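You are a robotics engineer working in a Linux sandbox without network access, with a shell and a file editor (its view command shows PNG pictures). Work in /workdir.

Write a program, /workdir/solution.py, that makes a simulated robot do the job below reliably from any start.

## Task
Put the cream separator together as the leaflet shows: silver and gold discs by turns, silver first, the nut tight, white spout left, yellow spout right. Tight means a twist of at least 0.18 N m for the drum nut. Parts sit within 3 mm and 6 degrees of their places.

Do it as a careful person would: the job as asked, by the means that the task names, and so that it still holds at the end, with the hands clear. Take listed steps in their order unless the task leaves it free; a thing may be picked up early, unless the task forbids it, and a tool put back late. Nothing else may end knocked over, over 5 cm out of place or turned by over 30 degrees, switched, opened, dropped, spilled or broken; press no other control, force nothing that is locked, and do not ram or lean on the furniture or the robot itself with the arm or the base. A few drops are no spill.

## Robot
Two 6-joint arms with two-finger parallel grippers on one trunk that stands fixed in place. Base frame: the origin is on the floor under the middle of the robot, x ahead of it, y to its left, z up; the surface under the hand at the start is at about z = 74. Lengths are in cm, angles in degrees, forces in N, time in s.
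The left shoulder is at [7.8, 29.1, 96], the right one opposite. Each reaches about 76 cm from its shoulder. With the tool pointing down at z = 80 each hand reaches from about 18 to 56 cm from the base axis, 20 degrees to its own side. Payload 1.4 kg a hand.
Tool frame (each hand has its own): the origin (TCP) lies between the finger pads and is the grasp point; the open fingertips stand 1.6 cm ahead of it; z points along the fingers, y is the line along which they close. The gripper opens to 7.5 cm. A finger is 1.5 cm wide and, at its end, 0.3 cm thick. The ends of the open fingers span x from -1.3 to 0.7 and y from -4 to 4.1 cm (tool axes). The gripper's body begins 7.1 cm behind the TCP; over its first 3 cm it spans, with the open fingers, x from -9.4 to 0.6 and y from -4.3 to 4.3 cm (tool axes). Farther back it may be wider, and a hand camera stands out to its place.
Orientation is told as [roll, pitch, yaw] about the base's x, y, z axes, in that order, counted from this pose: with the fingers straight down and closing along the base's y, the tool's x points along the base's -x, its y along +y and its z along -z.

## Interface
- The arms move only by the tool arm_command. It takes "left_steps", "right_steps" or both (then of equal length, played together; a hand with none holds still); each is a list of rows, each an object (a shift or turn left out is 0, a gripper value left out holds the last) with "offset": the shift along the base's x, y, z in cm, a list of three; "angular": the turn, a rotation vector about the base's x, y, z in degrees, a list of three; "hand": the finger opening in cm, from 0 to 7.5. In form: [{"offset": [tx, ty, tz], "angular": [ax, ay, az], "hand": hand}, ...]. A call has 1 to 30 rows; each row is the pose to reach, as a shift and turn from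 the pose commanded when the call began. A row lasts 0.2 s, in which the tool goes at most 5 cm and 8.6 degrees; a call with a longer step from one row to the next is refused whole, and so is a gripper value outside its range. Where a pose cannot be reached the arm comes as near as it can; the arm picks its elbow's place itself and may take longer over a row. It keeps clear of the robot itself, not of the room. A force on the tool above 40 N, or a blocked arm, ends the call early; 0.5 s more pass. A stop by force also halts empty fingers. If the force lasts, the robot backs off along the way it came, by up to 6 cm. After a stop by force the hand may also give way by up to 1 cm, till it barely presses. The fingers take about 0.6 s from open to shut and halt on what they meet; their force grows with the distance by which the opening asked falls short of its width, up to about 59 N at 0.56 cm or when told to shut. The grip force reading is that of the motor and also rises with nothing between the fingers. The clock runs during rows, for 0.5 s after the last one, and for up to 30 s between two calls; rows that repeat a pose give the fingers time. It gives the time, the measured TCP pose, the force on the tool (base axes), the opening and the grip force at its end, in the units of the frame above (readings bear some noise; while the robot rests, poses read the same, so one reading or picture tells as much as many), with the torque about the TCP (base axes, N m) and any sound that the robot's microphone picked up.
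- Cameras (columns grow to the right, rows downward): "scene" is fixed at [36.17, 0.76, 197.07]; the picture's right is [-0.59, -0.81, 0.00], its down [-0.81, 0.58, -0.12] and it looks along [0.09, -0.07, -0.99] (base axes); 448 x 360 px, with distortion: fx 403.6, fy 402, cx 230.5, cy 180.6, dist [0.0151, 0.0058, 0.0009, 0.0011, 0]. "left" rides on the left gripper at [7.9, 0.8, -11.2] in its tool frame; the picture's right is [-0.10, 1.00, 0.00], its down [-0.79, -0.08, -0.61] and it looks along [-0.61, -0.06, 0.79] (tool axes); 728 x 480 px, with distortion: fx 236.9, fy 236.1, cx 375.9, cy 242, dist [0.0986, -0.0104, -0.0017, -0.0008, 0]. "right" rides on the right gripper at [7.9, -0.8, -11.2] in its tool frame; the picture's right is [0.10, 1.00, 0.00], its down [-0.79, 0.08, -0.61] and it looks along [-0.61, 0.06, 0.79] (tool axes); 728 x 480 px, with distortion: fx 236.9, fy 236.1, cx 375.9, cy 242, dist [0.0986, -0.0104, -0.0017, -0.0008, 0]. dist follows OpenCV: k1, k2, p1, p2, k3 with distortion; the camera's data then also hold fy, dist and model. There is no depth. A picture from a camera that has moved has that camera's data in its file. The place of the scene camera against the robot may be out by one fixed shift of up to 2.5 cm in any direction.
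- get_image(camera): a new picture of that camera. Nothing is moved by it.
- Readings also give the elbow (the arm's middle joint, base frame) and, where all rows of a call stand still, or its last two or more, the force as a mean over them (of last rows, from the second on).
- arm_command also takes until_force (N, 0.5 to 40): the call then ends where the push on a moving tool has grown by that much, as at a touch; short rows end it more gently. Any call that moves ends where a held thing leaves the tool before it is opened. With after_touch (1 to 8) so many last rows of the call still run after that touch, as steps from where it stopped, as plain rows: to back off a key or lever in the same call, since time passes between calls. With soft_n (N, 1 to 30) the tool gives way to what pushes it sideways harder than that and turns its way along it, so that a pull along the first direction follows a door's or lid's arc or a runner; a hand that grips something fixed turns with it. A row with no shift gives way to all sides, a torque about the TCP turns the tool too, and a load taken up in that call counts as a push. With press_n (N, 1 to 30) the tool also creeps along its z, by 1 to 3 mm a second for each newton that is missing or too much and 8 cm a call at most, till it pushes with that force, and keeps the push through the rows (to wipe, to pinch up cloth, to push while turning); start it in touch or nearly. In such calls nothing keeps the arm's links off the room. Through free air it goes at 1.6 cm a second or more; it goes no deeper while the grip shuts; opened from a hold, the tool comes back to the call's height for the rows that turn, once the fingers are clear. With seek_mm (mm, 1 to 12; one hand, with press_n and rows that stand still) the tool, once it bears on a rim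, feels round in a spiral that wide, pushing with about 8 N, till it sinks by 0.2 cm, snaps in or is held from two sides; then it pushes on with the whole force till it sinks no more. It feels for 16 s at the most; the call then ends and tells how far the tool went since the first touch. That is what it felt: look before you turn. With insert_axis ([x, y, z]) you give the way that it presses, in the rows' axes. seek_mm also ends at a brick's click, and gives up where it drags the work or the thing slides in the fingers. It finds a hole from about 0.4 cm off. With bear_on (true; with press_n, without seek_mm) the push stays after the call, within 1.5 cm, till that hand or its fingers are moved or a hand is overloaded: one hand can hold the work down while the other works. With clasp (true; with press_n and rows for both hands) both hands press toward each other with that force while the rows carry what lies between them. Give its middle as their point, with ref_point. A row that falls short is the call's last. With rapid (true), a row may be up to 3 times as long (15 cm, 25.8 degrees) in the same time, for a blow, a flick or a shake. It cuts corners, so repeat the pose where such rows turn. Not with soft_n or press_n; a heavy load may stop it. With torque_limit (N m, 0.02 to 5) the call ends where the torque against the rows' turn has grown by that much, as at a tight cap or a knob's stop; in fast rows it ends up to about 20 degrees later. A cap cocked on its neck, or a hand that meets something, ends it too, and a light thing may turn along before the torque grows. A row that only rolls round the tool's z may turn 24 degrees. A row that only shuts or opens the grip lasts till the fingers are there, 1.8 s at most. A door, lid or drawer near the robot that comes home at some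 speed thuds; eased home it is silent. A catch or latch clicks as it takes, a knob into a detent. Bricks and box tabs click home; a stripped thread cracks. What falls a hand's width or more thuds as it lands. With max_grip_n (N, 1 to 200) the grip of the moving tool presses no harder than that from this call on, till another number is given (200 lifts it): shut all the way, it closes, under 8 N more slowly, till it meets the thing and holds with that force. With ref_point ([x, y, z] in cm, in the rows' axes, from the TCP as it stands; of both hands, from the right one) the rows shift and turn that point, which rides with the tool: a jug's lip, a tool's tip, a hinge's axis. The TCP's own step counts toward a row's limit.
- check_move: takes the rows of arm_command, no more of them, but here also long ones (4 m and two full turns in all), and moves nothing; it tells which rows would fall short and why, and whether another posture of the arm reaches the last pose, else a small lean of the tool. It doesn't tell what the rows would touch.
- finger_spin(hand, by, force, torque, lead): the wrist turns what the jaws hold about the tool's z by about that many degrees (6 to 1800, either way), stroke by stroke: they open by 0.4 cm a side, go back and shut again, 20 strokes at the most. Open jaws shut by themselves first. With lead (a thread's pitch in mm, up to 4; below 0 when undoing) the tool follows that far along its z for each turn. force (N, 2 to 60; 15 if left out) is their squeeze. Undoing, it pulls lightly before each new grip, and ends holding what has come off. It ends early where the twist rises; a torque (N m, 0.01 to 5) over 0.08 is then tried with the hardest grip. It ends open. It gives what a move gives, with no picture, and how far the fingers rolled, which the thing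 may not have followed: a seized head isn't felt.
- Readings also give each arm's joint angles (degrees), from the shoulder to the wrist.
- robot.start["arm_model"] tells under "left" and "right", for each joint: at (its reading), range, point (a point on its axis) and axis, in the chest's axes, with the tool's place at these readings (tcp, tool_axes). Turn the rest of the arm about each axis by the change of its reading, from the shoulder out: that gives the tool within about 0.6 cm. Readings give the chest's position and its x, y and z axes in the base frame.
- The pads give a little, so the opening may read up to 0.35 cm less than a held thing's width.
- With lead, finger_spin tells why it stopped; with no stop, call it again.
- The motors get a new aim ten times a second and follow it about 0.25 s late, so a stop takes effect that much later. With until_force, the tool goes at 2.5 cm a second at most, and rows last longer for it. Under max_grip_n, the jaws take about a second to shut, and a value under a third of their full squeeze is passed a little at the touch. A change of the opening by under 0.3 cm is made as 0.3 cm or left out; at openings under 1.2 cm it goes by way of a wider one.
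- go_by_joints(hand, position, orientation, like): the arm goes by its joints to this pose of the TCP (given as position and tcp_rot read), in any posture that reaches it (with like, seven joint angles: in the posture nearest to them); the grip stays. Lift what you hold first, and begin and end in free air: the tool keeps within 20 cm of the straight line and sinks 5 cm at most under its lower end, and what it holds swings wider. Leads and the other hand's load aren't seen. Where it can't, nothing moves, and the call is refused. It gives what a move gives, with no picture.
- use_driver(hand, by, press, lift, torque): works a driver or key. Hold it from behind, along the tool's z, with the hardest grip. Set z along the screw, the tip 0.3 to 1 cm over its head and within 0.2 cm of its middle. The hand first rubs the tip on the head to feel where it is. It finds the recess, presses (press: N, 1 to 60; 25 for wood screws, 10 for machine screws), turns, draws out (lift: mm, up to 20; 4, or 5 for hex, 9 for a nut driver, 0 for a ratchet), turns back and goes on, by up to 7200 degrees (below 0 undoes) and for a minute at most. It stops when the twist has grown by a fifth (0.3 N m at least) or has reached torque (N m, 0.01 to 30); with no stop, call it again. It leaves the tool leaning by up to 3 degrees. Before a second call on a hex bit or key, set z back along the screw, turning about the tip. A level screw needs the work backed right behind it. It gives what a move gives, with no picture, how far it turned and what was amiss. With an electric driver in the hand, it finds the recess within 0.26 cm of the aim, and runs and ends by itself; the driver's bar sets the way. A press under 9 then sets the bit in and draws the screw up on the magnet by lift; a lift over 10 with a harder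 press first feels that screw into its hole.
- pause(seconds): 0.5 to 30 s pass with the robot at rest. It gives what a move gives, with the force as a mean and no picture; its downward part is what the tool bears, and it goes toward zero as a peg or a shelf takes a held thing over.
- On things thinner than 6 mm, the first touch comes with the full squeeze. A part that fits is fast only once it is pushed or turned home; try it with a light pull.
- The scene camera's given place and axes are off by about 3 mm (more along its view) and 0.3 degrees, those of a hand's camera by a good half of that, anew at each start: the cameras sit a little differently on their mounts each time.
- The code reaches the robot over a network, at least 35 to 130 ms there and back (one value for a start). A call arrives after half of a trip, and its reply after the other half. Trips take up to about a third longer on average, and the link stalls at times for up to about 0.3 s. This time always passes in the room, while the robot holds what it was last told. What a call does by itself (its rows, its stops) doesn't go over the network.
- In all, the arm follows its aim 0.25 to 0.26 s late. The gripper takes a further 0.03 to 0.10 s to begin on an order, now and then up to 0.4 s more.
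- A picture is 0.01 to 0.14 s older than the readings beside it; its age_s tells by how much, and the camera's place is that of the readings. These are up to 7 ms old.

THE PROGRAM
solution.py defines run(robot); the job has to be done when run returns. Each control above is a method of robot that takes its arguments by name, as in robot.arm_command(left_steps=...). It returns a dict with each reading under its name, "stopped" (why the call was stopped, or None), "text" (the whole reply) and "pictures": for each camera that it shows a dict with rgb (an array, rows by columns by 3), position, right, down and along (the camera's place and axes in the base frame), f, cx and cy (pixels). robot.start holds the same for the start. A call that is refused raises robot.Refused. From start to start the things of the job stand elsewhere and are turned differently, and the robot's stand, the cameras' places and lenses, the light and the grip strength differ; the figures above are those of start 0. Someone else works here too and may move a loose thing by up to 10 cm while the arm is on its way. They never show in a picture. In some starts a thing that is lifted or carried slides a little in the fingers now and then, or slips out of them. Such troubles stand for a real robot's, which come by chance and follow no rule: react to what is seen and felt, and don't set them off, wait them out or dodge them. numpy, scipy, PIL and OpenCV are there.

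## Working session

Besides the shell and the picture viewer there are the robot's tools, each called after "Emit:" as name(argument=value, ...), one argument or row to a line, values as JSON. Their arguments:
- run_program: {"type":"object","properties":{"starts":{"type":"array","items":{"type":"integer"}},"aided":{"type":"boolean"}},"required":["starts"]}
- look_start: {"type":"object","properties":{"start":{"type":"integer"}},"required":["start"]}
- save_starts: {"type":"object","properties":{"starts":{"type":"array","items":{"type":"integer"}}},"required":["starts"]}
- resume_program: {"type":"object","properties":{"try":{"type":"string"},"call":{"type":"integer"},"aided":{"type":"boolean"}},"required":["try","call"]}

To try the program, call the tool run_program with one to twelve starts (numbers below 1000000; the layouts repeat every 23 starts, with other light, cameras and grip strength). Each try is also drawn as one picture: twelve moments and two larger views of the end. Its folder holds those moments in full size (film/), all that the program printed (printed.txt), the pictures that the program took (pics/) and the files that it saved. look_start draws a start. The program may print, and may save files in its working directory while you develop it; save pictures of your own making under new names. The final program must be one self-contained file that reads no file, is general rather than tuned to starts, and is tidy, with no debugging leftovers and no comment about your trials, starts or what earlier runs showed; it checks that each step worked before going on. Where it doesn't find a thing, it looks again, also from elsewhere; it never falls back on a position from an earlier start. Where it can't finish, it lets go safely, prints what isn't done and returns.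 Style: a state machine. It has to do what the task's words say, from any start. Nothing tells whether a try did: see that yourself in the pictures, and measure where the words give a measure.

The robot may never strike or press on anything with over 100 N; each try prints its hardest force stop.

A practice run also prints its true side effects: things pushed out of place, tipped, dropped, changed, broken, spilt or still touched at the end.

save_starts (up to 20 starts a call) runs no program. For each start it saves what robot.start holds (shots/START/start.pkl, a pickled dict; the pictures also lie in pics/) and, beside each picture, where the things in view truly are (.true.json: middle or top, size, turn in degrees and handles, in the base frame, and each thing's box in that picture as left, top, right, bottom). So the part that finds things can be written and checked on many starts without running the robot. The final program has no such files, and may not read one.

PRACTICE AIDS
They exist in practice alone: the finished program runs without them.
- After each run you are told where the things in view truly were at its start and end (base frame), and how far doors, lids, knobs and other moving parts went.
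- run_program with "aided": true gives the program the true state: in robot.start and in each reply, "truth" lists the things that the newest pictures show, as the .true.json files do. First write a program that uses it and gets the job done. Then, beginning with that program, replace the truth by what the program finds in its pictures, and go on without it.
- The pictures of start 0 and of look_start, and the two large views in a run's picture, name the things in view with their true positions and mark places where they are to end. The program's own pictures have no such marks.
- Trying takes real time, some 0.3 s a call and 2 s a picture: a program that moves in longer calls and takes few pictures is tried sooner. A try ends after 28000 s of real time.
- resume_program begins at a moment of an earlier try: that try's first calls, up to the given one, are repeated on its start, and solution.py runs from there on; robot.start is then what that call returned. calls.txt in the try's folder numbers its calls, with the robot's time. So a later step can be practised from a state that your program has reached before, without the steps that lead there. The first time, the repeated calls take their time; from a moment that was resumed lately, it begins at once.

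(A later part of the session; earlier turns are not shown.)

Emit:
run_program(
  starts=[199,200,201,202,203,204,205,206,207,208,209,210],
)

```text
start 199: the program ran to its end; ended at 1984 s after 1107 calls; force stops 0; side effects: none; picture: runs/064_start199/film.png
truly, at the start (base frame, cm): cream separator stand middle [56.3, -8.7, 79.9], turned 97.0 degrees; drum foot middle [35.0, 10.4, 79.6], turned -7.0 degrees; silver cone disc middle [44.9, 34.0, 76.9], turned -85.0 degrees; gold cone disc middle [35.6, 42.0, 76.9], turned -85.0 degrees; silver cone disc middle [63.2, 16.1, 76.9], turned -85.0 degrees; gold cone disc middle [53.6, 34.7, 76.9], turned -85.0 degrees; silver cone disc middle [52.9, 43.4, 76.9], turned -85.0 degrees; gold cone disc middle [45.6, 25.4, 76.9], turned -85.0 degrees; silver cone disc middle [62.5, 25.1, 76.9], turned -85.0 degrees; gold cone disc middle [44.3, 42.7, 76.9], turned -85.0 degrees; silver cone disc middle [54.3, 26.1, 76.9], turned -85.0 degrees; blue neck disc middle [31.0, 25.0, 76.0], turned -19.0 degrees; drum hood middle [47.0, 12.4, 78.4], turned -133.0 degrees; white milk spout middle [38.5, -49.2, 77.6], turned -90.0 degrees; yellow cream spout middle [53.7, -25.8, 77.1], turned 1.0 degrees; float chamber middle [73.4, -29.7, 76.6], turned 155.0 degrees
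truly, at the end (base frame, cm): cream separator stand middle [40.2, -8.5, 79.9], turned -91.0 degrees; white milk spout middle [37.3, -4.7, 87.8], turned -90.0 degrees; yellow cream spout middle [37.3, -12.3, 92.2], turned -91.0 degrees; float chamber middle [37.4, -8.4, 95.8], turned -168.0 degrees; red float middle [37.4, -8.5, 96.1], turned -18.0 degrees; milk tank middle [37.4, -8.4, 101.3], turned -32.0 degrees; milk stopper middle [37.4, -8.4, 103.5], turned -41.0 degrees; spout drying board middle [52.0, -41.0, 75.6], turned -90.0 degrees; disc drying board middle [49.2, 28.6, 76.1], turned -85.0 degrees
MODE {'disc': True, 'lower': 5, 'neck': 0, 'spout': 0, 'off': 8.0, 'late': 'float', 'state': 'pick'}
stand at [36.73 -8.62 74.03] -1.10 goal [36.5 -8. ] strokes 5
DROP gold lower row 0 of 3
lower: the left arm was stopped: practice drop in row 0
refound gold [37.08 -8.69 86.28] [0. 0. 1.] from [37.05 -8.74 88.02] m 0.74
carry: the left arm was stopped on its way: stopped in row 7 (left hand): the held thing left the tool; the commanded pose is now the measured one
refound hood [48.91  2.04 74.12] [0.03 0.02 1.  ] from [46.43  2.11 86.95] m 0.57
tight 17 strokes, free 0.05, twist 0.40, h 18.20
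KNOCK white
spout white off 8.1 [0. 0. 0.]
spout white off 0.0 [0. 0. 0.]
spout yellow off -6.8 [ 0.11 -0.1   0.2 ]
spout yellow off 0.0 [0. 0. 0.]
DROP float pick row 2 of 6
pick: the right arm was stopped: practice drop in row 2
refound float [59.13 -8.76 74.11] [0.02 0.03 1.  ] from [59.29 -8.53 76.08] m 0.68
The cream separator is put together.
calls 1107 pics 238 cpu 291 MB 271

start 200: the program ran to its end; ended at 1824 s after 1044 calls; force stops 0; side effects: none; picture: runs/064_start200/film.png
truly, at the start (base frame, cm): cream separator stand middle [56.6, -3.1, 79.9], turned -88.0 degrees; drum foot middle [34.4, 16.0, 79.6], turned 17.0 degrees; silver cone disc middle [46.3, 37.1, 76.9], turned -102.0 degrees; gold cone disc middle [39.5, 47.4, 76.9], turned -102.0 degrees; silver cone disc middle [58.8, 14.8, 76.9], turned -102.0 degrees; gold cone disc middle [54.8, 35.3, 76.9], turned -102.0 degrees; silver cone disc middle [56.5, 43.9, 76.9], turned -102.0 degrees; gold cone disc middle [44.5, 28.6, 76.9], turned -102.0 degrees; silver cone disc middle [60.6, 23.6, 76.9], turned -102.0 degrees; gold cone disc middle [48.0, 45.6, 76.9], turned -102.0 degrees; silver cone disc middle [53.0, 26.8, 76.9], turned -102.0 degrees; blue neck disc middle [30.7, 30.8, 76.1], turned -2.0 degrees; drum hood middle [49.7, 17.4, 78.4], turned 123.0 degrees; white milk spout middle [30.1, -50.2, 77.6], turned 92.0 degrees; yellow cream spout middle [46.1, -27.6, 77.1], turned -93.0 degrees; float chamber middle [61.1, -28.5, 76.8], turned -173.0 degrees
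truly, at the end (base frame, cm): cream separator stand middle [36.7, -6.4, 79.9], turned -90.0 degrees; white milk spout middle [33.5, -2.7, 87.8], turned -90.0 degrees; yellow cream spout middle [33.5, -10.3, 92.2], turned -90.0 degrees; float chamber middle [33.5, -6.4, 95.8], turned -121.0 degrees; red float middle [33.6, -6.3, 96.1], turned -71.0 degrees; milk tank middle [33.6, -6.5, 101.3], turned -142.0 degrees; milk stopper middle [33.6, -6.4, 103.5], turned -53.0 degrees; spout drying board middle [47.1, -36.4, 75.6], turned -93.0 degrees; disc drying board middle [48.8, 30.7, 76.1], turned -102.0 degrees
MODE {'disc': True, 'lower': 9, 'neck': 0, 'spout': 1, 'off': -14.0, 'late': 'bowl', 'state': 'pick'}
stand at [33.72 -6.19 74.19] 0.10 goal [34. -5.] strokes 4
line_up: the left arm can't reach [33.9 -6.2 96.3]
carry: the gold can't be set down as it is held
carry: the gold can't be set down as it is held
DROP gold lower row 0 of 2
lower: the left arm was stopped: practice drop in row 0
refound gold [33.52 -6.33 88.22] [-0.01 -0.02  1.  ] from [33.83 -6.35 89.49] m 0.61
tight 17 strokes, free 0.05, twist 0.39, h 18.20
KNOCK yellow
spout white off 0.1 [0. 0. 0.]
spout yellow off -14.6 [0. 0. 0.]
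spout yellow off -0.7 [-0.15  0.31  0.18]
DROP bowl pick row 2 of 6
pick: the right arm was stopped: practice drop in row 2
refound bowl [ 60.45 -51.58  74.83] [ 0.01 -0.01  1.  ] from [ 61.21 -51.9   77.38] m 0.68
The cream separator is put together.
calls 1044 pics 229 cpu 315 MB 273

start 201: the program ran to its end; ended at 1966 s after 1139 calls; force stops 1, the hardest at 40 N; side effects: none; picture: runs/064_start201/film.png
truly, at the start (base frame, cm): cream separator stand middle [52.2, -4.5, 79.9], turned -5.0 degrees; drum foot middle [34.3, 15.6, 79.6], turned 52.0 degrees; silver cone disc middle [37.8, 38.6, 76.9], turned -90.0 degrees; gold cone disc middle [29.1, 47.3, 76.9], turned -90.0 degrees; silver cone disc middle [54.6, 19.2, 76.9], turned -90.0 degrees; gold cone disc middle [46.5, 38.5, 76.9], turned -90.0 degrees; silver cone disc middle [46.5, 47.2, 76.9], turned -90.0 degrees; gold cone disc middle [37.8, 29.9, 76.9], turned -90.0 degrees; silver cone disc middle [54.6, 28.2, 76.9], turned -90.0 degrees; gold cone disc middle [37.8, 47.3, 76.9], turned -90.0 degrees; silver cone disc middle [46.5, 29.8, 76.9], turned -90.0 degrees; blue neck disc middle [29.5, 31.9, 76.2], turned 165.0 degrees; drum hood middle [44.5, 21.8, 78.4], turned 97.0 degrees; white milk spout middle [32.4, -48.3, 77.6], turned -91.0 degrees; yellow cream spout middle [44.6, -31.6, 77.1], turned -91.0 degrees; float chamber middle [65.7, -29.0, 76.8], turned 15.0 degrees
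truly, at the end (base frame, cm): cream separator stand middle [37.9, -9.8, 79.9], turned -88.0 degrees; white milk spout middle [34.7, -6.1, 87.8], turned -89.0 degrees; yellow cream spout middle [35.0, -13.8, 92.2], turned -89.0 degrees; float chamber middle [35.0, -10.0, 95.8], turned 59.0 degrees; red float middle [35.1, -10.0, 96.1], turned 168.0 degrees; milk tank middle [34.9, -10.0, 101.3], turned -107.0 degrees; milk stopper middle [34.9, -10.0, 103.5], turned -49.0 degrees; spout drying board middle [46.0, -40.3, 75.6], turned -91.0 degrees; disc drying board middle [41.7, 32.7, 76.1], turned -90.0 degrees
MODE {'disc': True, 'lower': 7, 'neck': 0, 'spout': 1, 'off': -8.0, 'late': 'float', 'state': 'line_up'}
stand at [34.72 -9.75 74.16] 1.62 goal [34. -9.] strokes 4
STAGE gold [42.53 34.74 74.8 ]
check_aside: the gold has come to rest elsewhere
refound gold [41.36 36.8  76.54] [ 0.01 -0.   -1.  ] from [42.95 34.02 77.6 ] m 0.72
DROP gold lower row 0 of 2
lower: the left arm was stopped: practice drop in row 0
refound gold [34.9  -9.93 87.21] [0. 0. 1.] from [34.84 -9.9  89.45] m 0.70
check_aside: the gold has come to rest elsewhere
refound gold [41.1  45.15 74.99] [ 0.02 -0.01  1.  ] from [41.67 43.65 77.32] m 0.73
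pick: the fingers shut to 0.0 cm on the gold
pick: the fingers didn't get round the gold
tight 17 strokes, free 0.04, twist 0.42, h 18.20
carry: the right arm was stopped on its way: stopped in row 8 (right hand): the held thing left the tool; the commanded pose is now the measured one
refound float [ 30.88 -23.44  74.96] [-0.01 -0.    1.  ] from [ 35.45 -21.75  84.97] m 0.68
pick: the white isn't where it was
refound white [ 39.45 -54.52  74.93] [ 0.   -0.01  1.  ] from [ 32.39 -52.42  74.87] m 0.79
KNOCK yellow
spout white off -0.3 [0. 0. 0.]
spout yellow off -8.5 [0. 0. 0.]
spout yellow off 0.0 [0. 0. 0.]
DROP float line_up row 0 of 1
line_up: the right arm was stopped: practice drop in row 0
refound float [ 34.87 -10.01  94.96] [0. 0. 1.] from [34.94 -9.9  98.66] m 0.78
spout white off -0.3 [0. 0. 0.]
spout yellow off 0.0 [0. 0. 0.]
The cream separator is put together.
calls 1139 pics 262 cpu 246 MB 277

start 202: the program ran to its end; ended at 1787 s after 1041 calls; force stops 0; side effects: none; picture: runs/064_start202/film.png
truly, at the start (base frame, cm): cream separator stand middle [53.0, -3.7, 79.9], turned -11.0 degrees; drum foot middle [31.3, 20.1, 79.6], turned -23.0 degrees; silver cone disc middle [48.8, 39.9, 76.9], turned -106.0 degrees; gold cone disc middle [42.7, 50.6, 76.9], turned -106.0 degrees; silver cone disc middle [59.8, 16.8, 76.9], turned -106.0 degrees; gold cone disc middle [57.2, 37.5, 76.9], turned -106.0 degrees; silver cone disc middle [59.5, 45.9, 76.9], turned -106.0 degrees; gold cone disc middle [46.4, 31.5, 76.9], turned -106.0 degrees; silver cone disc middle [62.2, 25.4, 76.9], turned -106.0 degrees; gold cone disc middle [51.1, 48.2, 76.9], turned -106.0 degrees; silver cone disc middle [54.8, 29.1, 76.9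], turned -106.0 degrees; blue neck disc middle [36.7, 28.6, 76.2], turned -21.0 degrees; drum hood middle [52.3, 20.7, 78.4], turned 81.0 degrees; white milk spout middle [33.5, -44.2, 77.6], turned -90.0 degrees; yellow cream spout middle [45.5, -27.4, 77.1], turned -90.0 degrees; float chamber middle [62.7, -26.2, 76.8], turned -92.0 degrees
truly, at the end (base frame, cm): cream separator stand middle [38.1, -6.3, 79.9], turned -88.0 degrees; drum foot middle [35.1, -6.4, 88.8], turned -93.0 degrees; drum hood middle [35.1, -6.4, 88.6], turned 37.0 degrees; white milk spout middle [34.9, -2.5, 87.8], turned -87.0 degrees; yellow cream spout middle [35.3, -10.2, 92.2], turned -88.0 degrees; float chamber middle [35.1, -6.4, 95.8], turned -32.0 degrees; red float middle [35.0, -6.4, 96.1], turned -132.0 degrees; milk tank middle [35.1, -6.5, 101.3], turned 167.0 degrees; milk stopper middle [35.1, -6.4, 103.5], turned -58.0 degrees; drum nut middle [35.1, -6.4, 92.9], turned -133.0 degrees; spout drying board middle [47.0, -36.0, 75.6], turned -90.0 degrees; disc drying board middle [50.9, 33.3, 76.1], turned -106.0 degrees
MODE {'disc': False, 'lower': 3, 'neck': 100, 'spout': 2, 'off': -8.0, 'late': 'bowl', 'state': 'pick'}
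stand at [34.75 -6.17 74.21] 1.84 goal [34.  -5.5] strokes 5
DROP gold lower row 0 of 3
lower: the left arm was stopped: practice drop in row 0
refound gold [35.1  -6.31 85.66] [0. 0. 1.] from [35.06 -6.36 88.35] m 0.72
STAGE neck [36.73 28.64 74.92]
check_aside: the neck has come to rest elsewhere
refound neck [36.17 34.55 74.93] [-0.   -0.01  1.  ] from [36.49 30.   77.74] m 0.79
tight 19 strokes, free 0.04, twist 0.45, h 18.21
pick: the chamber isn't where it was
refound chamber [ 57.39 -25.27  74.53] [ 0.   -0.01  1.  ] from [ 62.67 -26.43  74.6 ] m 0.79
DROP bowl pick row 2 of 6
pick: the right arm was stopped: practice drop in row 2
refound bowl [ 53.12 -49.72  74.8 ] [-0. -0.  1.] from [ 53.57 -49.89  77.3 ] m 0.87
The cream separator is put together.
calls 1041 pics 234 cpu 227 MB 267

start 203: the program ran to its end; ended at 1716 s after 999 calls; force stops 0; side effects: none; picture: runs/064_start203/film.png
truly, at the start (base frame, cm): cream separator stand middle [55.4, 0.6, 79.9], turned -80.0 degrees; drum foot middle [31.3, 17.6, 79.6], turned -99.0 degrees; silver cone disc middle [41.1, 36.9, 76.9], turned -90.0 degrees; gold cone disc middle [32.5, 45.6, 76.9], turned -90.0 degrees; silver cone disc middle [57.9, 17.6, 76.9], turned -90.0 degrees; gold cone disc middle [49.8, 36.9, 76.9], turned -90.0 degrees; silver cone disc middle [49.9, 45.6, 76.9], turned -90.0 degrees; gold cone disc middle [41.1, 28.2, 76.9], turned -90.0 degrees; silver cone disc middle [57.9, 26.6, 76.9], turned -90.0 degrees; gold cone disc middle [41.2, 45.6, 76.9], turned -90.0 degrees; silver cone disc middle [49.8, 28.2, 76.9], turned -90.0 degrees; blue neck disc middle [28.3, 27.9, 76.2], turned 120.0 degrees; drum hood middle [49.1, 16.0, 78.4],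 turned 83.0 degrees; white milk spout middle [33.5, -44.2, 77.6], turned -90.0 degrees; yellow cream spout middle [50.8, -20.6, 77.1], turned 91.0 degrees; float chamber middle [66.1, -28.4, 76.8], turned 21.0 degrees
truly, at the end (base frame, cm): cream separator stand middle [37.2, -3.8, 79.9], turned -88.0 degrees; drum foot middle [34.2, -3.9, 88.8], turned -93.0 degrees; drum hood middle [34.3, -3.9, 88.6], turned 50.0 degrees; white milk spout middle [34.2, 0.0, 87.8], turned -87.0 degrees; yellow cream spout middle [34.5, -7.7, 92.2], turned -88.0 degrees; float chamber middle [34.3, -3.9, 95.8], turned 61.0 degrees; red float middle [34.1, -3.9, 96.1], turned 95.0 degrees; milk tank middle [34.3, -3.9, 101.3], turned 176.0 degrees; milk stopper middle [34.3, -3.9, 103.5], turned -38.0 degrees; drum nut middle [34.2, -3.9, 92.9], turned -156.0 degrees; spout drying board middle [47.0, -36.0, 75.6], turned -90.0 degrees; disc drying board middle [44.9, 31.1, 76.1], turned -90.0 degrees
MODE {'disc': True, 'lower': 3, 'neck': 0, 'spout': 2, 'off': 8.0, 'late': 'bowl', 'state': 'pick'}
stand at [34.03 -3.88 73.96] 2.13 goal [34.  -5.5] strokes 4
DROP gold lower row 0 of 3
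lower: the left arm was stopped: practice drop in row 0
refound gold [34.33 -3.83 85.41] [0. 0. 1.] from [34.4  -3.92 87.24] m 0.67
tight 19 strokes, free 0.04, twist 0.46, h 18.20
DROP bowl pick row 2 of 6
pick: the right arm was stopped: practice drop in row 2
refound bowl [ 51.73 -24.4   74.9 ] [0.01 0.01 1.  ] from [ 52.28 -24.26  77.13] m 0.71
The cream separator is put together.
calls 999 pics 220 cpu 222 MB 270

start 204: the program ran to its end; ended at 1837 s after 1010 calls; force stops 0; side effects: none; picture: runs/064_start204/film.png
truly, at the start (base frame, cm): cream separator stand middle [53.3, -12.2, 79.9], turned -62.0 degrees; drum foot middle [37.8, 11.1, 79.6], turned 95.0 degrees; silver cone disc middle [43.5, 28.2, 76.9], turned -97.0 degrees; gold cone disc middle [35.9, 37.8, 76.9], turned -97.0 degrees; silver cone disc middle [57.9, 7.0, 76.9], turned -97.0 degrees; gold cone disc middle [52.2, 27.1, 76.9], turned -97.0 degrees; silver cone disc middle [53.2, 35.8, 76.9], turned -97.0 degrees; gold cone disc middle [42.5, 19.5, 76.9], turned -97.0 degrees; silver cone disc middle [59.0, 16.0, 76.9], turned -97.0 degrees; gold cone disc middle [44.6, 36.8, 76.9], turned -97.0 degrees; silver cone disc middle [51.1, 18.5, 76.9], turned -97.0 degrees; blue neck disc middle [28.5, 17.1, 76.2], turned -103.0 degrees; drum hood middle [48.3, 5.4, 78.4], turned 92.0 degrees; white milk spout middle [33.5, -54.2, 77.6], turned -90.0 degrees; yellow cream spout middle [45.5, -37.4, 77.1], turned -90.0 degrees; float chamber middle [61.1, -34.4, 76.8], turned -144.0 degrees
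truly, at the end (base frame, cm): cream separator stand middle [38.1, -7.1, 79.9], turned -90.0 degrees; white milk spout middle [35.1, -3.3, 87.8], turned -89.0 degrees; yellow cream spout middle [34.6, -10.9, 92.2], turned -97.0 degrees; float chamber middle [35.1, -7.0, 95.8], turned -107.0 degrees; red float middle [35.1, -7.0, 96.1], turned 127.0 degrees; milk tank middle [34.9, -7.0, 101.3], turned -55.0 degrees; milk stopper middle [35.0, -7.0, 103.5], turned -33.0 degrees; spout drying board middle [47.0, -46.0, 75.6], turned -90.0 degrees; disc drying board middle [46.6, 22.0, 76.1], turned -97.0 degrees
MODE {'disc': False, 'lower': 8, 'neck': 100, 'spout': 0, 'off': 8.0, 'late': 'float', 'state': 'pick'}
stand at [34.84 -6.88 74.25] 0.20 goal [34.  -7.5] strokes 4
DROP silver lower row 0 of 3
lower: the left arm was stopped: practice drop in row 0
refound silver [34.98 -7.08 87.7 ] [0. 0. 1.] from [35.03 -7.14 89.44] m 0.60
STAGE neck [37.5  11.11 74.87]
check_aside: the neck has come to rest elsewhere
refound neck [35.53  7.62 75.  ] [-0. -0.  1.] from [37.02  9.81 77.7 ] m 0.77
tight 18 strokes, free 0.04, twist 0.53, h 18.20
pick: the white isn't where it was
refound white [ 35.87 -59.7   75.09] [0.02 0.   1.  ] from [ 33.32 -58.32  74.94] m 0.67
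KNOCK white
spout white off 8.1 [0. 0. 0.]
spout white off 0.0 [0. 0. 0.]
spout yellow off -0.3 [0. 0. 0.]
DROP float pick row 2 of 6
pick: the right arm was stopped: practice drop in row 2
refound float [ 32.89 -30.54  75.13] [ 0.   -0.02  1.  ] from [ 33.37 -30.43  76.88] m 0.59
The cream separator is put together.
calls 1010 pics 232 cpu 246 MB 271

start 205: the program ran to its end; ended at 1700 s after 987 calls; force stops 0; side effects: none; picture: runs/064_start205/film.png
truly, at the start (base frame, cm): cream separator stand middle [58.5, -8.4, 79.9], turned -84.0 degrees; drum foot middle [34.2, 19.2, 79.6], turned 72.0 degrees; silver cone disc middle [48.3, 37.2, 76.9], turned -98.0 degrees; gold cone disc middle [40.8, 47.0, 76.9], turned -98.0 degrees; silver cone disc middle [62.3, 15.8, 76.9], turned -98.0 degrees; gold cone disc middle [56.9, 36.0, 76.9], turned -98.0 degrees; silver cone disc middle [58.1, 44.6, 76.9], turned -98.0 degrees; gold cone disc middle [47.1, 28.6, 76.9], turned -98.0 degrees; silver cone disc middle [63.5, 24.7, 76.9], turned -98.0 degrees; gold cone disc middle [49.4, 45.8, 76.9], turned -98.0 degrees; silver cone disc middle [55.7, 27.4, 76.9], turned -98.0 degrees; blue neck disc middle [38.5, 29.7, 76.2], turned -98.0 degrees; drum hood middle [52.0, 12.3, 78.4], turned -51.0 degrees; white milk spout middle [38.1, -49.7, 77.6], turned -93.0 degrees; yellow cream spout middle [50.9, -33.4, 77.1], turned -93.0 degrees; float chamber middle [68.4, -28.8, 76.8], turned 151.0 degrees
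truly, at the end (base frame, cm): cream separator stand middle [40.4, -8.1, 79.9], turned -90.0 degrees; white milk spout middle [37.4, -4.3, 87.8], turned -89.0 degrees; yellow cream spout middle [37.5, -11.8, 92.2], turned -90.0 degrees; float chamber middle [37.4, -7.9, 95.8], turned -171.0 degrees; red float middle [37.3, -7.9, 96.1], turned -170.0 degrees; milk tank middle [37.3, -7.9, 101.3], turned -22.0 degrees; milk stopper middle [37.4, -7.9, 103.5], turned -42.0 degrees; spout drying board middle [52.0, -42.2, 75.6], turned -93.0 degrees; disc drying board middle [51.2, 30.9, 76.1], turned -98.0 degrees
MODE {'disc': True, 'lower': 5, 'neck': 0, 'spout': 2, 'off': -8.0, 'late': 'float', 'state': 'lower'}
stand at [37.35 -7.92 74.28] 0.00 goal [37. -9.] strokes 6
DROP gold lower row 0 of 3
lower: the left arm was stopped: practice drop in row 0
refound gold [37.45 -8.13 86.53] [0. 0. 1.] from [37.38 -8.04 87.96] m 0.78
tight 18 strokes, free 0.05, twist 0.47, h 18.20
DROP float lower row 0 of 3
lower: the right arm was stopped: practice drop in row 0
refound float [37.34 -8.06 95.08] [0. 0. 1.] from [37.4  -8.06 98.11] m 0.81
spout white off 0.5 [0. 0. 0.]
spout yellow off -0.3 [0. 0. 0.]
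The cream separator is put together.
calls 987 pics 222 cpu 212 MB 283

start 206: the program ran to its end; ended at 1194 s after 608 calls; force stops 0; side effects: none; picture: runs/064_start206/film.png
truly, at the start (base frame, cm): cream separator stand middle [55.0, -5.8, 79.9], turned -69.0 degrees; drum foot middle [42.7, 13.0, 79.6], turned 111.0 degrees; silver cone disc middle [48.3, 34.0, 76.9], turned -96.0 degrees; gold cone disc middle [40.5, 43.5, 76.9], turned -96.0 degrees; silver cone disc middle [63.1, 13.2, 76.9], turned -96.0 degrees; gold cone disc middle [57.0, 33.2, 76.9], turned -96.0 degrees; silver cone disc middle [57.8, 41.8, 76.9], turned -96.0 degrees; gold cone disc middle [47.5, 25.4, 76.9], turned -96.0 degrees; silver cone disc middle [64.0, 22.1, 76.9], turned -96.0 degrees; gold cone disc middle [49.2, 42.7, 76.9], turned -96.0 degrees; silver cone disc middle [56.1, 24.5, 76.9], turned -96.0 degrees; blue neck disc middle [35.9, 25.6, 76.2], turned -100.0 degrees; drum hood middle [52.2, 14.2, 78.4], turned -96.0 degrees; white milk spout middle [38.5, -49.2, 77.6], turned -90.0 degrees; yellow cream spout middle [50.5, -32.4, 77.1], turned -90.0 degrees; float chamber middle [64.3, -32.3, 76.8], turned 98.0 degrees
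truly, at the end (base frame, cm): cream separator stand middle [40.7, -9.0, 79.9], turned -88.0 degrees; drum foot middle [37.7, -9.1, 88.8], turned 92.0 degrees; blue neck disc middle [37.8, -9.1, 90.1], turned -112.0 degrees; drum hood middle [61.8, -1.4, 77.3], turned 138.0 degrees; white milk spout middle [38.5, -49.2, 77.6], turned -90.0 degrees; yellow cream spout middle [50.5, -32.4, 77.1], turned -90.0 degrees; float chamber middle [64.3, -32.3, 76.8], turned 98.0 degrees; red float middle [40.0, -25.1, 76.1], turned -86.0 degrees; milk tank middle [69.2, -50.9, 79.0], turned -168.0 degrees; milk stopper middle [39.0, -35.0, 80.2], turned -90.0 degrees; drum nut middle [34.3, 35.4, 75.2], turned -161.0 degrees; disc drying board middle [51.5, 27.9, 76.1], turned -96.0 degrees; separator leaflet middle [95.6, -0.2, 87.3], turned -92.0 degrees; spout drying board middle [52.0, -41.0, 75.6], turned -90.0 degrees
MODE {'disc': False, 'lower': 7, 'neck': 130, 'spout': 0, 'off': -14.0, 'late': 'plug', 'state': 'line_up'}
stand at [37.73 -8.79 74.32] 1.46 goal [37. -9.] strokes 5
DROP gold lower row 0 of 2
lower: the left arm was stopped: practice drop in row 0
refound gold [37.78 -8.91 87.37] [0. 0. 1.] from [37.8  -8.85 89.66] m 0.65
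STAGE neck [35.9  25.79 75.02]
check_aside: the neck has come to rest elsewhere
refound neck [34.57 35.6  75.15] [-0.28  0.09  0.96] from [35.9  27.17 77.85] m 0.83
carry: the left arm was stopped on its way: stopped in row 7 (left hand): the held thing left the tool; the commanded pose is now the measured one
refound hood [64.32  1.11 77.06] [-0.68 -0.73  0.01] from [50.13  3.37 87.1 ] m 0.68
choose: the hood can't be gripped where it was seen
refound hood [64.08  1.43 77.39] [-0.68 -0.74  0.01] from [64.09  1.28 77.21] m 0.70
choose: the hood can't be gripped where it was seen
refound hood [64.05  1.35 77.32] [-0.67 -0.74  0.01] from [64.13  1.27 77.22] m 0.71
choose: the hood can't be gripped where it was seen
refound hood [63.99  1.44 77.46] [-0.67 -0.74  0.01] from [64.09  1.25 77.22] m 0.68
choose: the hood can't be gripped where it was seen
calls 608 pics 154 cpu 344 MB 272

start 207: the program ran to its end; ended at 1937 s after 1079 calls; force stops 0; side effects: none; picture: runs/064_start207/film.png
truly, at the start (base frame, cm): cream separator stand middle [55.5, -7.3, 79.9], turned -55.0 degrees; drum foot middle [42.2, 14.5, 79.6], turned -104.0 degrees; silver cone disc middle [45.4, 33.7, 76.9], turned -89.0 degrees; gold cone disc middle [36.5, 42.2, 76.9], turned -89.0 degrees; silver cone disc middle [62.6, 14.8, 76.9], turned -89.0 degrees; gold cone disc middle [54.1, 33.9, 76.9], turned -89.0 degrees; silver cone disc middle [53.9, 42.6, 76.9], turned -89.0 degrees; gold cone disc middle [45.6, 25.0, 76.9], turned -89.0 degrees; silver cone disc middle [62.4, 23.8, 76.9], turned -89.0 degrees; gold cone disc middle [45.2, 42.4, 76.9], turned -89.0 degrees; silver cone disc middle [54.3, 25.2, 76.9], turned -89.0 degrees; blue neck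 disc middle [31.0, 21.7, 76.0], turned -44.0 degrees; drum hood middle [53.1, 13.4, 78.4], turned 119.0 degrees; white milk spout middle [39.6, -48.8, 77.6], turned -90.0 degrees; yellow cream spout middle [51.7, -32.0, 77.1], turned -90.0 degrees; float chamber middle [70.2, -30.7, 76.8], turned -22.0 degrees
truly, at the end (base frame, cm): cream separator stand middle [40.0, -8.2, 79.9], turned -89.0 degrees; white milk spout middle [37.0, -4.4, 87.8], turned -88.0 degrees; yellow cream spout middle [37.1, -12.2, 92.2], turned -88.0 degrees; float chamber middle [36.9, -8.3, 95.8], turned 10.0 degrees; red float middle [36.9, -8.1, 96.1], turned -113.0 degrees; milk tank middle [36.9, -8.2, 101.3], turned 6.0 degrees; milk stopper middle [36.9, -8.3, 103.5], turned -47.0 degrees; spout drying board middle [53.2, -40.7, 75.6], turned -90.0 degrees; disc drying board middle [49.3, 28.0, 76.1], turned -89.0 degrees
MODE {'disc': False, 'lower': 10, 'neck': 100, 'spout': 2, 'off': -14.0, 'late': 'float', 'state': 'lower'}
stand at [36.99 -7.88 74.21] 1.30 goal [37.  -7.5] strokes 6
DROP silver lower row 0 of 2
lower: the left arm was stopped: practice drop in row 0
refound silver [37.05 -8.14 88.46] [0. 0. 1.] from [37.   -8.11 90.5 ] m 0.65
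STAGE neck [42.28 14.71 74.82]
check_aside: the neck has come to rest elsewhere
refound neck [48.46 17.2  77.86] [ 0.18 -0.16 -0.97] from [43.64 14.47 77.64] m 0.70
check_aside: the neck has come to rest elsewhere
refound neck [39.96 15.15 75.  ] [-0.01 -0.    1.  ] from [41.1  14.98 77.28] m 0.78
tight 17 strokes, free 0.04, twist 0.38, h 18.20
DROP float lower row 0 of 3
lower: the right arm was stopped: practice drop in row 0
refound float [37.08 -8.19 95.01] [0. 0. 1.] from [37.09 -8.2  98.03] m 0.65
spout white off 0.6 [0. 0. 0.]
spout yellow off -2.1 [-0.13  0.21 -0.03]
The cream separator is put together.
calls 1079 pics 248 cpu 275 MB 271

start 208: the program ran to its end; ended at 668 s after 275 calls; force stops 0; side effects: none; picture: runs/064_start208/film.png
truly, at the start (base frame, cm): cream separator stand middle [49.2, 3.2, 79.9], turned 27.0 degrees; drum foot middle [39.2, 22.6, 79.6], turned -35.0 degrees; silver cone disc middle [43.8, 43.9, 76.9], turned -90.0 degrees; gold cone disc middle [35.0, 52.6, 76.9], turned -90.0 degrees; silver cone disc middle [60.7, 24.7, 76.9], turned -90.0 degrees; gold cone disc middle [52.5, 44.0, 76.9], turned -90.0 degrees; silver cone disc middle [52.4, 52.7, 76.9], turned -90.0 degrees; gold cone disc middle [43.8, 35.2, 76.9], turned -90.0 degrees; silver cone disc middle [60.6, 33.7, 76.9], turned -90.0 degrees; gold cone disc middle [43.7, 52.6, 76.9], turned -90.0 degrees; silver cone disc middle [52.5, 35.3, 76.9], turned -90.0 degrees; blue neck disc middle [34.2, 36.8, 76.2], turned 56.0 degrees; drum hood middle [49.7, 24.6, 78.4], turned -90.0 degrees; white milk spout middle [35.8, -45.1, 77.6], turned 99.0 degrees; yellow cream spout middle [50.6, -22.3, 77.1], turned -90.0 degrees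; float chamber middle [72.9, -22.4, 76.7], turned 9.0 degrees
truly, at the end (base frame, cm): cream separator stand middle [39.8, -2.8, 79.9], turned -90.0 degrees; drum foot middle [57.0, 21.6, 76.4], turned -21.0 degrees; silver cone disc middle [43.8, 43.9, 76.9], turned -90.0 degrees; gold cone disc middle [35.0, 52.6, 76.9], turned -90.0 degrees; silver cone disc middle [60.9, 24.7, 77.4], turned -82.0 degrees; gold cone disc middle [52.5, 44.0, 76.9], turned -90.0 degrees; silver cone disc middle [52.4, 52.7, 76.9], turned -90.0 degrees; gold cone disc middle [43.8, 35.2, 76.9], turned -90.0 degrees; silver cone disc middle [60.6, 33.7, 76.9], turned -90.0 degrees; gold cone disc middle [43.7, 52.6, 76.9], turned -90.0 degrees; silver cone disc middle [52.5, 35.3, 76.9], turned -90.0 degrees; blue neck disc middle [34.2, 36.8, 76.2], turned 56.0 degrees; drum hood middle [49.5, 24.8, 78.4], turned -89.0 degrees; white milk spout middle [35.8, -45.1, 77.6], turned 99.0 degrees; yellow cream spout middle [50.6, -22.3, 77.1], turned -90.0 degrees; float chamber middle [72.9, -22.4, 76.7], turned 9.0 degrees
MODE {'disc': True, 'lower': 9, 'neck': 0, 'spout': 2, 'off': -14.0, 'late': 'chamber', 'state': 'lower'}
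stand at [36.72 -2.59 74.24] -0.79 goal [37. -2.] strokes 3
carry: the left arm was stopped on its way: stopped in row 15 (left hand): the held thing left the tool; the commanded pose is now the measured one
refound foot [52.89 16.45 77.36] [ 0.44  0.87 -0.24] from [39.11 -0.83 92.03] m 0.54
choose: the foot can't be gripped where it was seen
refound foot [52.97 16.43 77.45] [ 0.45  0.86 -0.22] from [52.88 16.51 77.47] m 0.55
pick: the left arm was stopped: stopped in row 8 (left hand): the held thing left the tool; the commanded pose is now the measured one
refound foot [55.6  17.06 77.72] [ 0.28  0.93 -0.22] from [53.01 16.91 81.38] m 0.56
choose: the foot can't be gripped where it was seen
refound foot [55.69 17.14 77.25] [ 0.26  0.94 -0.22] from [55.57 17.05 77.43] m 0.59
choose: the foot can't be gripped where it was seen
calls 275 pics 94 cpu 736 MB 315

start 209: the program ran to its end; ended at 1933 s after 1108 calls; force stops 0; side effects: none; picture: runs/064_start209/film.png
truly, at the start (base frame, cm): cream separator stand middle [57.7, -6.7, 79.9], turned -66.0 degrees; drum foot middle [39.2, 10.4, 79.6], turned -76.0 degrees; silver cone disc middle [46.4, 32.8, 76.9], turned -88.0 degrees; gold cone disc middle [37.4, 41.2, 76.9], turned -88.0 degrees; silver cone disc middle [63.9, 14.0, 76.9], turned -88.0 degrees; gold cone disc middle [55.1, 33.1, 76.9], turned -88.0 degrees; silver cone disc middle [54.8, 41.7, 76.9], turned -88.0 degrees; gold cone disc middle [46.7, 24.1, 76.9], turned -88.0 degrees; silver cone disc middle [63.5, 23.0, 76.9], turned -88.0 degrees; gold cone disc middle [46.1, 41.5, 76.9], turned -88.0 degrees; silver cone disc middle [55.4, 24.4, 76.9], turned -88.0 degrees; blue neck disc middle [36.4, 25.7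, 76.2], turned -48.0 degrees; drum hood middle [51.6, 15.6, 78.4], turned -53.0 degrees; white milk spout middle [39.1, -53.1, 77.6], turned 22.0 degrees; yellow cream spout middle [51.7, -31.6, 77.1], turned -89.0 degrees; float chamber middle [69.9, -32.1, 76.8], turned -130.0 degrees
truly, at the end (base frame, cm): cream separator stand middle [40.4, -6.4, 79.9], turned -88.0 degrees; white milk spout middle [37.3, -2.6, 87.8], turned -90.0 degrees; yellow cream spout middle [37.3, -10.2, 92.2], turned -88.0 degrees; float chamber middle [37.2, -6.4, 95.8], turned -96.0 degrees; milk tank middle [37.1, -6.4, 101.3], turned -44.0 degrees; milk stopper middle [37.2, -6.5, 103.5], turned -48.0 degrees; spout drying board middle [53.4, -40.2, 75.6], turned -89.0 degrees; disc drying board middle [50.4, 27.1, 76.1], turned -88.0 degrees
MODE {'disc': False, 'lower': 6, 'neck': 100, 'spout': 0, 'off': -8.0, 'late': 'chamber', 'state': 'lower'}
stand at [37.31 -6.58 74.43] 0.91 goal [36.5 -6.5] strokes 4
DROP silver lower row 0 of 3
lower: the left arm was stopped: practice drop in row 0
refound silver [37.43 -6.28 87.08] [0. 0. 1.] from [37.49 -6.32 88.65] m 0.69
STAGE neck [36.55 25.84 74.98]
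check_aside: the neck has come to rest elsewhere
refound neck [39.03 24.87 74.99] [-0.    0.01  1.  ] from [37.44 24.79 77.8 ] m 0.81
pick: the hood isn't where it was
refound hood [45.85 12.64 74.78] [ 0.01 -0.    1.  ] from [51.69 15.6  74.74] m 0.74
tight 19 strokes, free 0.04, twist 0.39, h 18.20
DROP chamber lower row 0 of 1
lower: the right arm was stopped: practice drop in row 0
refound chamber [37.33 -6.5  94.23] [0. 0. 1.] from [37.58 -6.37 95.43] m 0.63
KNOCK white
spout white off -8.7 [-0.2   0.08  0.12]
spout white off -0.4 [-0.31  0.16  0.04]
spout yellow off 6.3 [-0.27  0.35 -0.16]
spout yellow off -0.6 [-0.35  0.3  -0.1 ]
gauge: the bowl sits beside the axis
The cream separator is put together.
calls 1108 pics 256 cpu 272 MB 272

start 210: the program ran to its end; ended at 1836 s after 1076 calls; force stops 0; side effects: none; picture: runs/064_start210/film.png
truly, at the start (base frame, cm): cream separator stand middle [56.7, -6.2, 79.9], turned 159.0 degrees; drum foot middle [39.9, 16.0, 79.6], turned 163.0 degrees; silver cone disc middle [47.5, 33.1, 76.9], turned -91.0 degrees; gold cone disc middle [39.0, 42.0, 76.9], turned -91.0 degrees; silver cone disc middle [63.9, 13.5, 76.9], turned -91.0 degrees; gold cone disc middle [56.2, 32.9, 76.9], turned -91.0 degrees; silver cone disc middle [56.4, 41.6, 76.9], turned -91.0 degrees; gold cone disc middle [47.3, 24.4, 76.9], turned -91.0 degrees; silver cone disc middle [64.1, 22.5, 76.9], turned -91.0 degrees; gold cone disc middle [47.7, 41.8, 76.9], turned -91.0 degrees; silver cone disc middle [56.0, 24.2, 76.9], turned -91.0 degrees; blue neck disc middle [38.6, 24.6, 76.2], turned -91.0 degrees; drum hood middle [52.5, 12.7, 78.4], turned 179.0 degrees; white milk spout middle [38.5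, -49.2, 77.6], turned -90.0 degrees; yellow cream spout middle [50.5, -32.4, 77.1], turned -90.0 degrees; float chamber middle [73.6, -33.4, 76.6], turned -9.0 degrees
truly, at the end (base frame, cm): cream separator stand middle [38.9, -8.2, 79.9], turned -92.0 degrees; drum foot middle [35.9, -8.1, 88.8], turned 173.0 degrees; drum hood middle [35.9, -8.0, 88.6], turned 144.0 degrees; white milk spout middle [36.1, -4.2, 87.8], turned -92.0 degrees; yellow cream spout middle [35.8, -11.9, 92.2], turned -92.0 degrees; float chamber middle [35.9, -8.0, 95.8], turned 24.0 degrees; red float middle [35.8, -8.1, 96.1], turned -103.0 degrees; milk tank middle [36.0, -8.0, 101.3], turned 130.0 degrees; milk stopper middle [35.9, -8.0, 103.5], turned -42.0 degrees; drum nut middle [35.9, -8.1, 92.9], turned 177.0 degrees; spout drying board middle [52.0, -41.0, 75.6], turned -90.0 degrees; disc drying board middle [51.5, 27.1, 76.1], turned -91.0 degrees
MODE {'disc': False, 'lower': 6, 'neck': 100, 'spout': 2, 'off': 8.0, 'late': 'bowl', 'state': 'pick'}
stand at [35.8  -8.24 74.08] -2.19 goal [36.5 -7. ] strokes 4
DROP silver lower row 0 of 2
lower: the left arm was stopped: practice drop in row 0
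refound silver [35.76 -8.36 86.73] [0. 0. 1.] from [35.78 -8.32 89.24] m 0.66
STAGE neck [38.42 24.44 74.9 ]
check_aside: the neck has come to rest elsewhere
refound neck [37.8  27.09 75.  ] [-0.   -0.01  1.  ] from [38.66 25.8  77.72] m 0.82
pick: the left arm was stopped: stopped in row 5 (left hand): the held thing left the tool; the commanded pose is now the measured one
refound nut [31.89 35.2  74.17] [-0.01 -0.    1.  ] from [33.98 35.63 77.63] m 0.78
pick: the fingers didn't get round the nut
tight 17 strokes, free 0.04, twist 0.45, h 18.20
DROP bowl pick row 2 of 6
pick: the right arm was stopped: practice drop in row 2
refound bowl [ 55.64 -52.13  74.92] [ 0.01 -0.    1.  ] from [ 56.1  -52.12  77.11] m 0.71
carry: the right arm was stopped on its way: stopped in row 12 (right hand): the held thing left the tool; the commanded pose is now the measured one
refound bowl [ 56.91 -35.06  74.75] [-0.  0.  1.] from [ 56.31 -30.63  92.88] m 0.78
The cream separator is put together.
calls 1076 pics 240 cpu 237 MB 271
```

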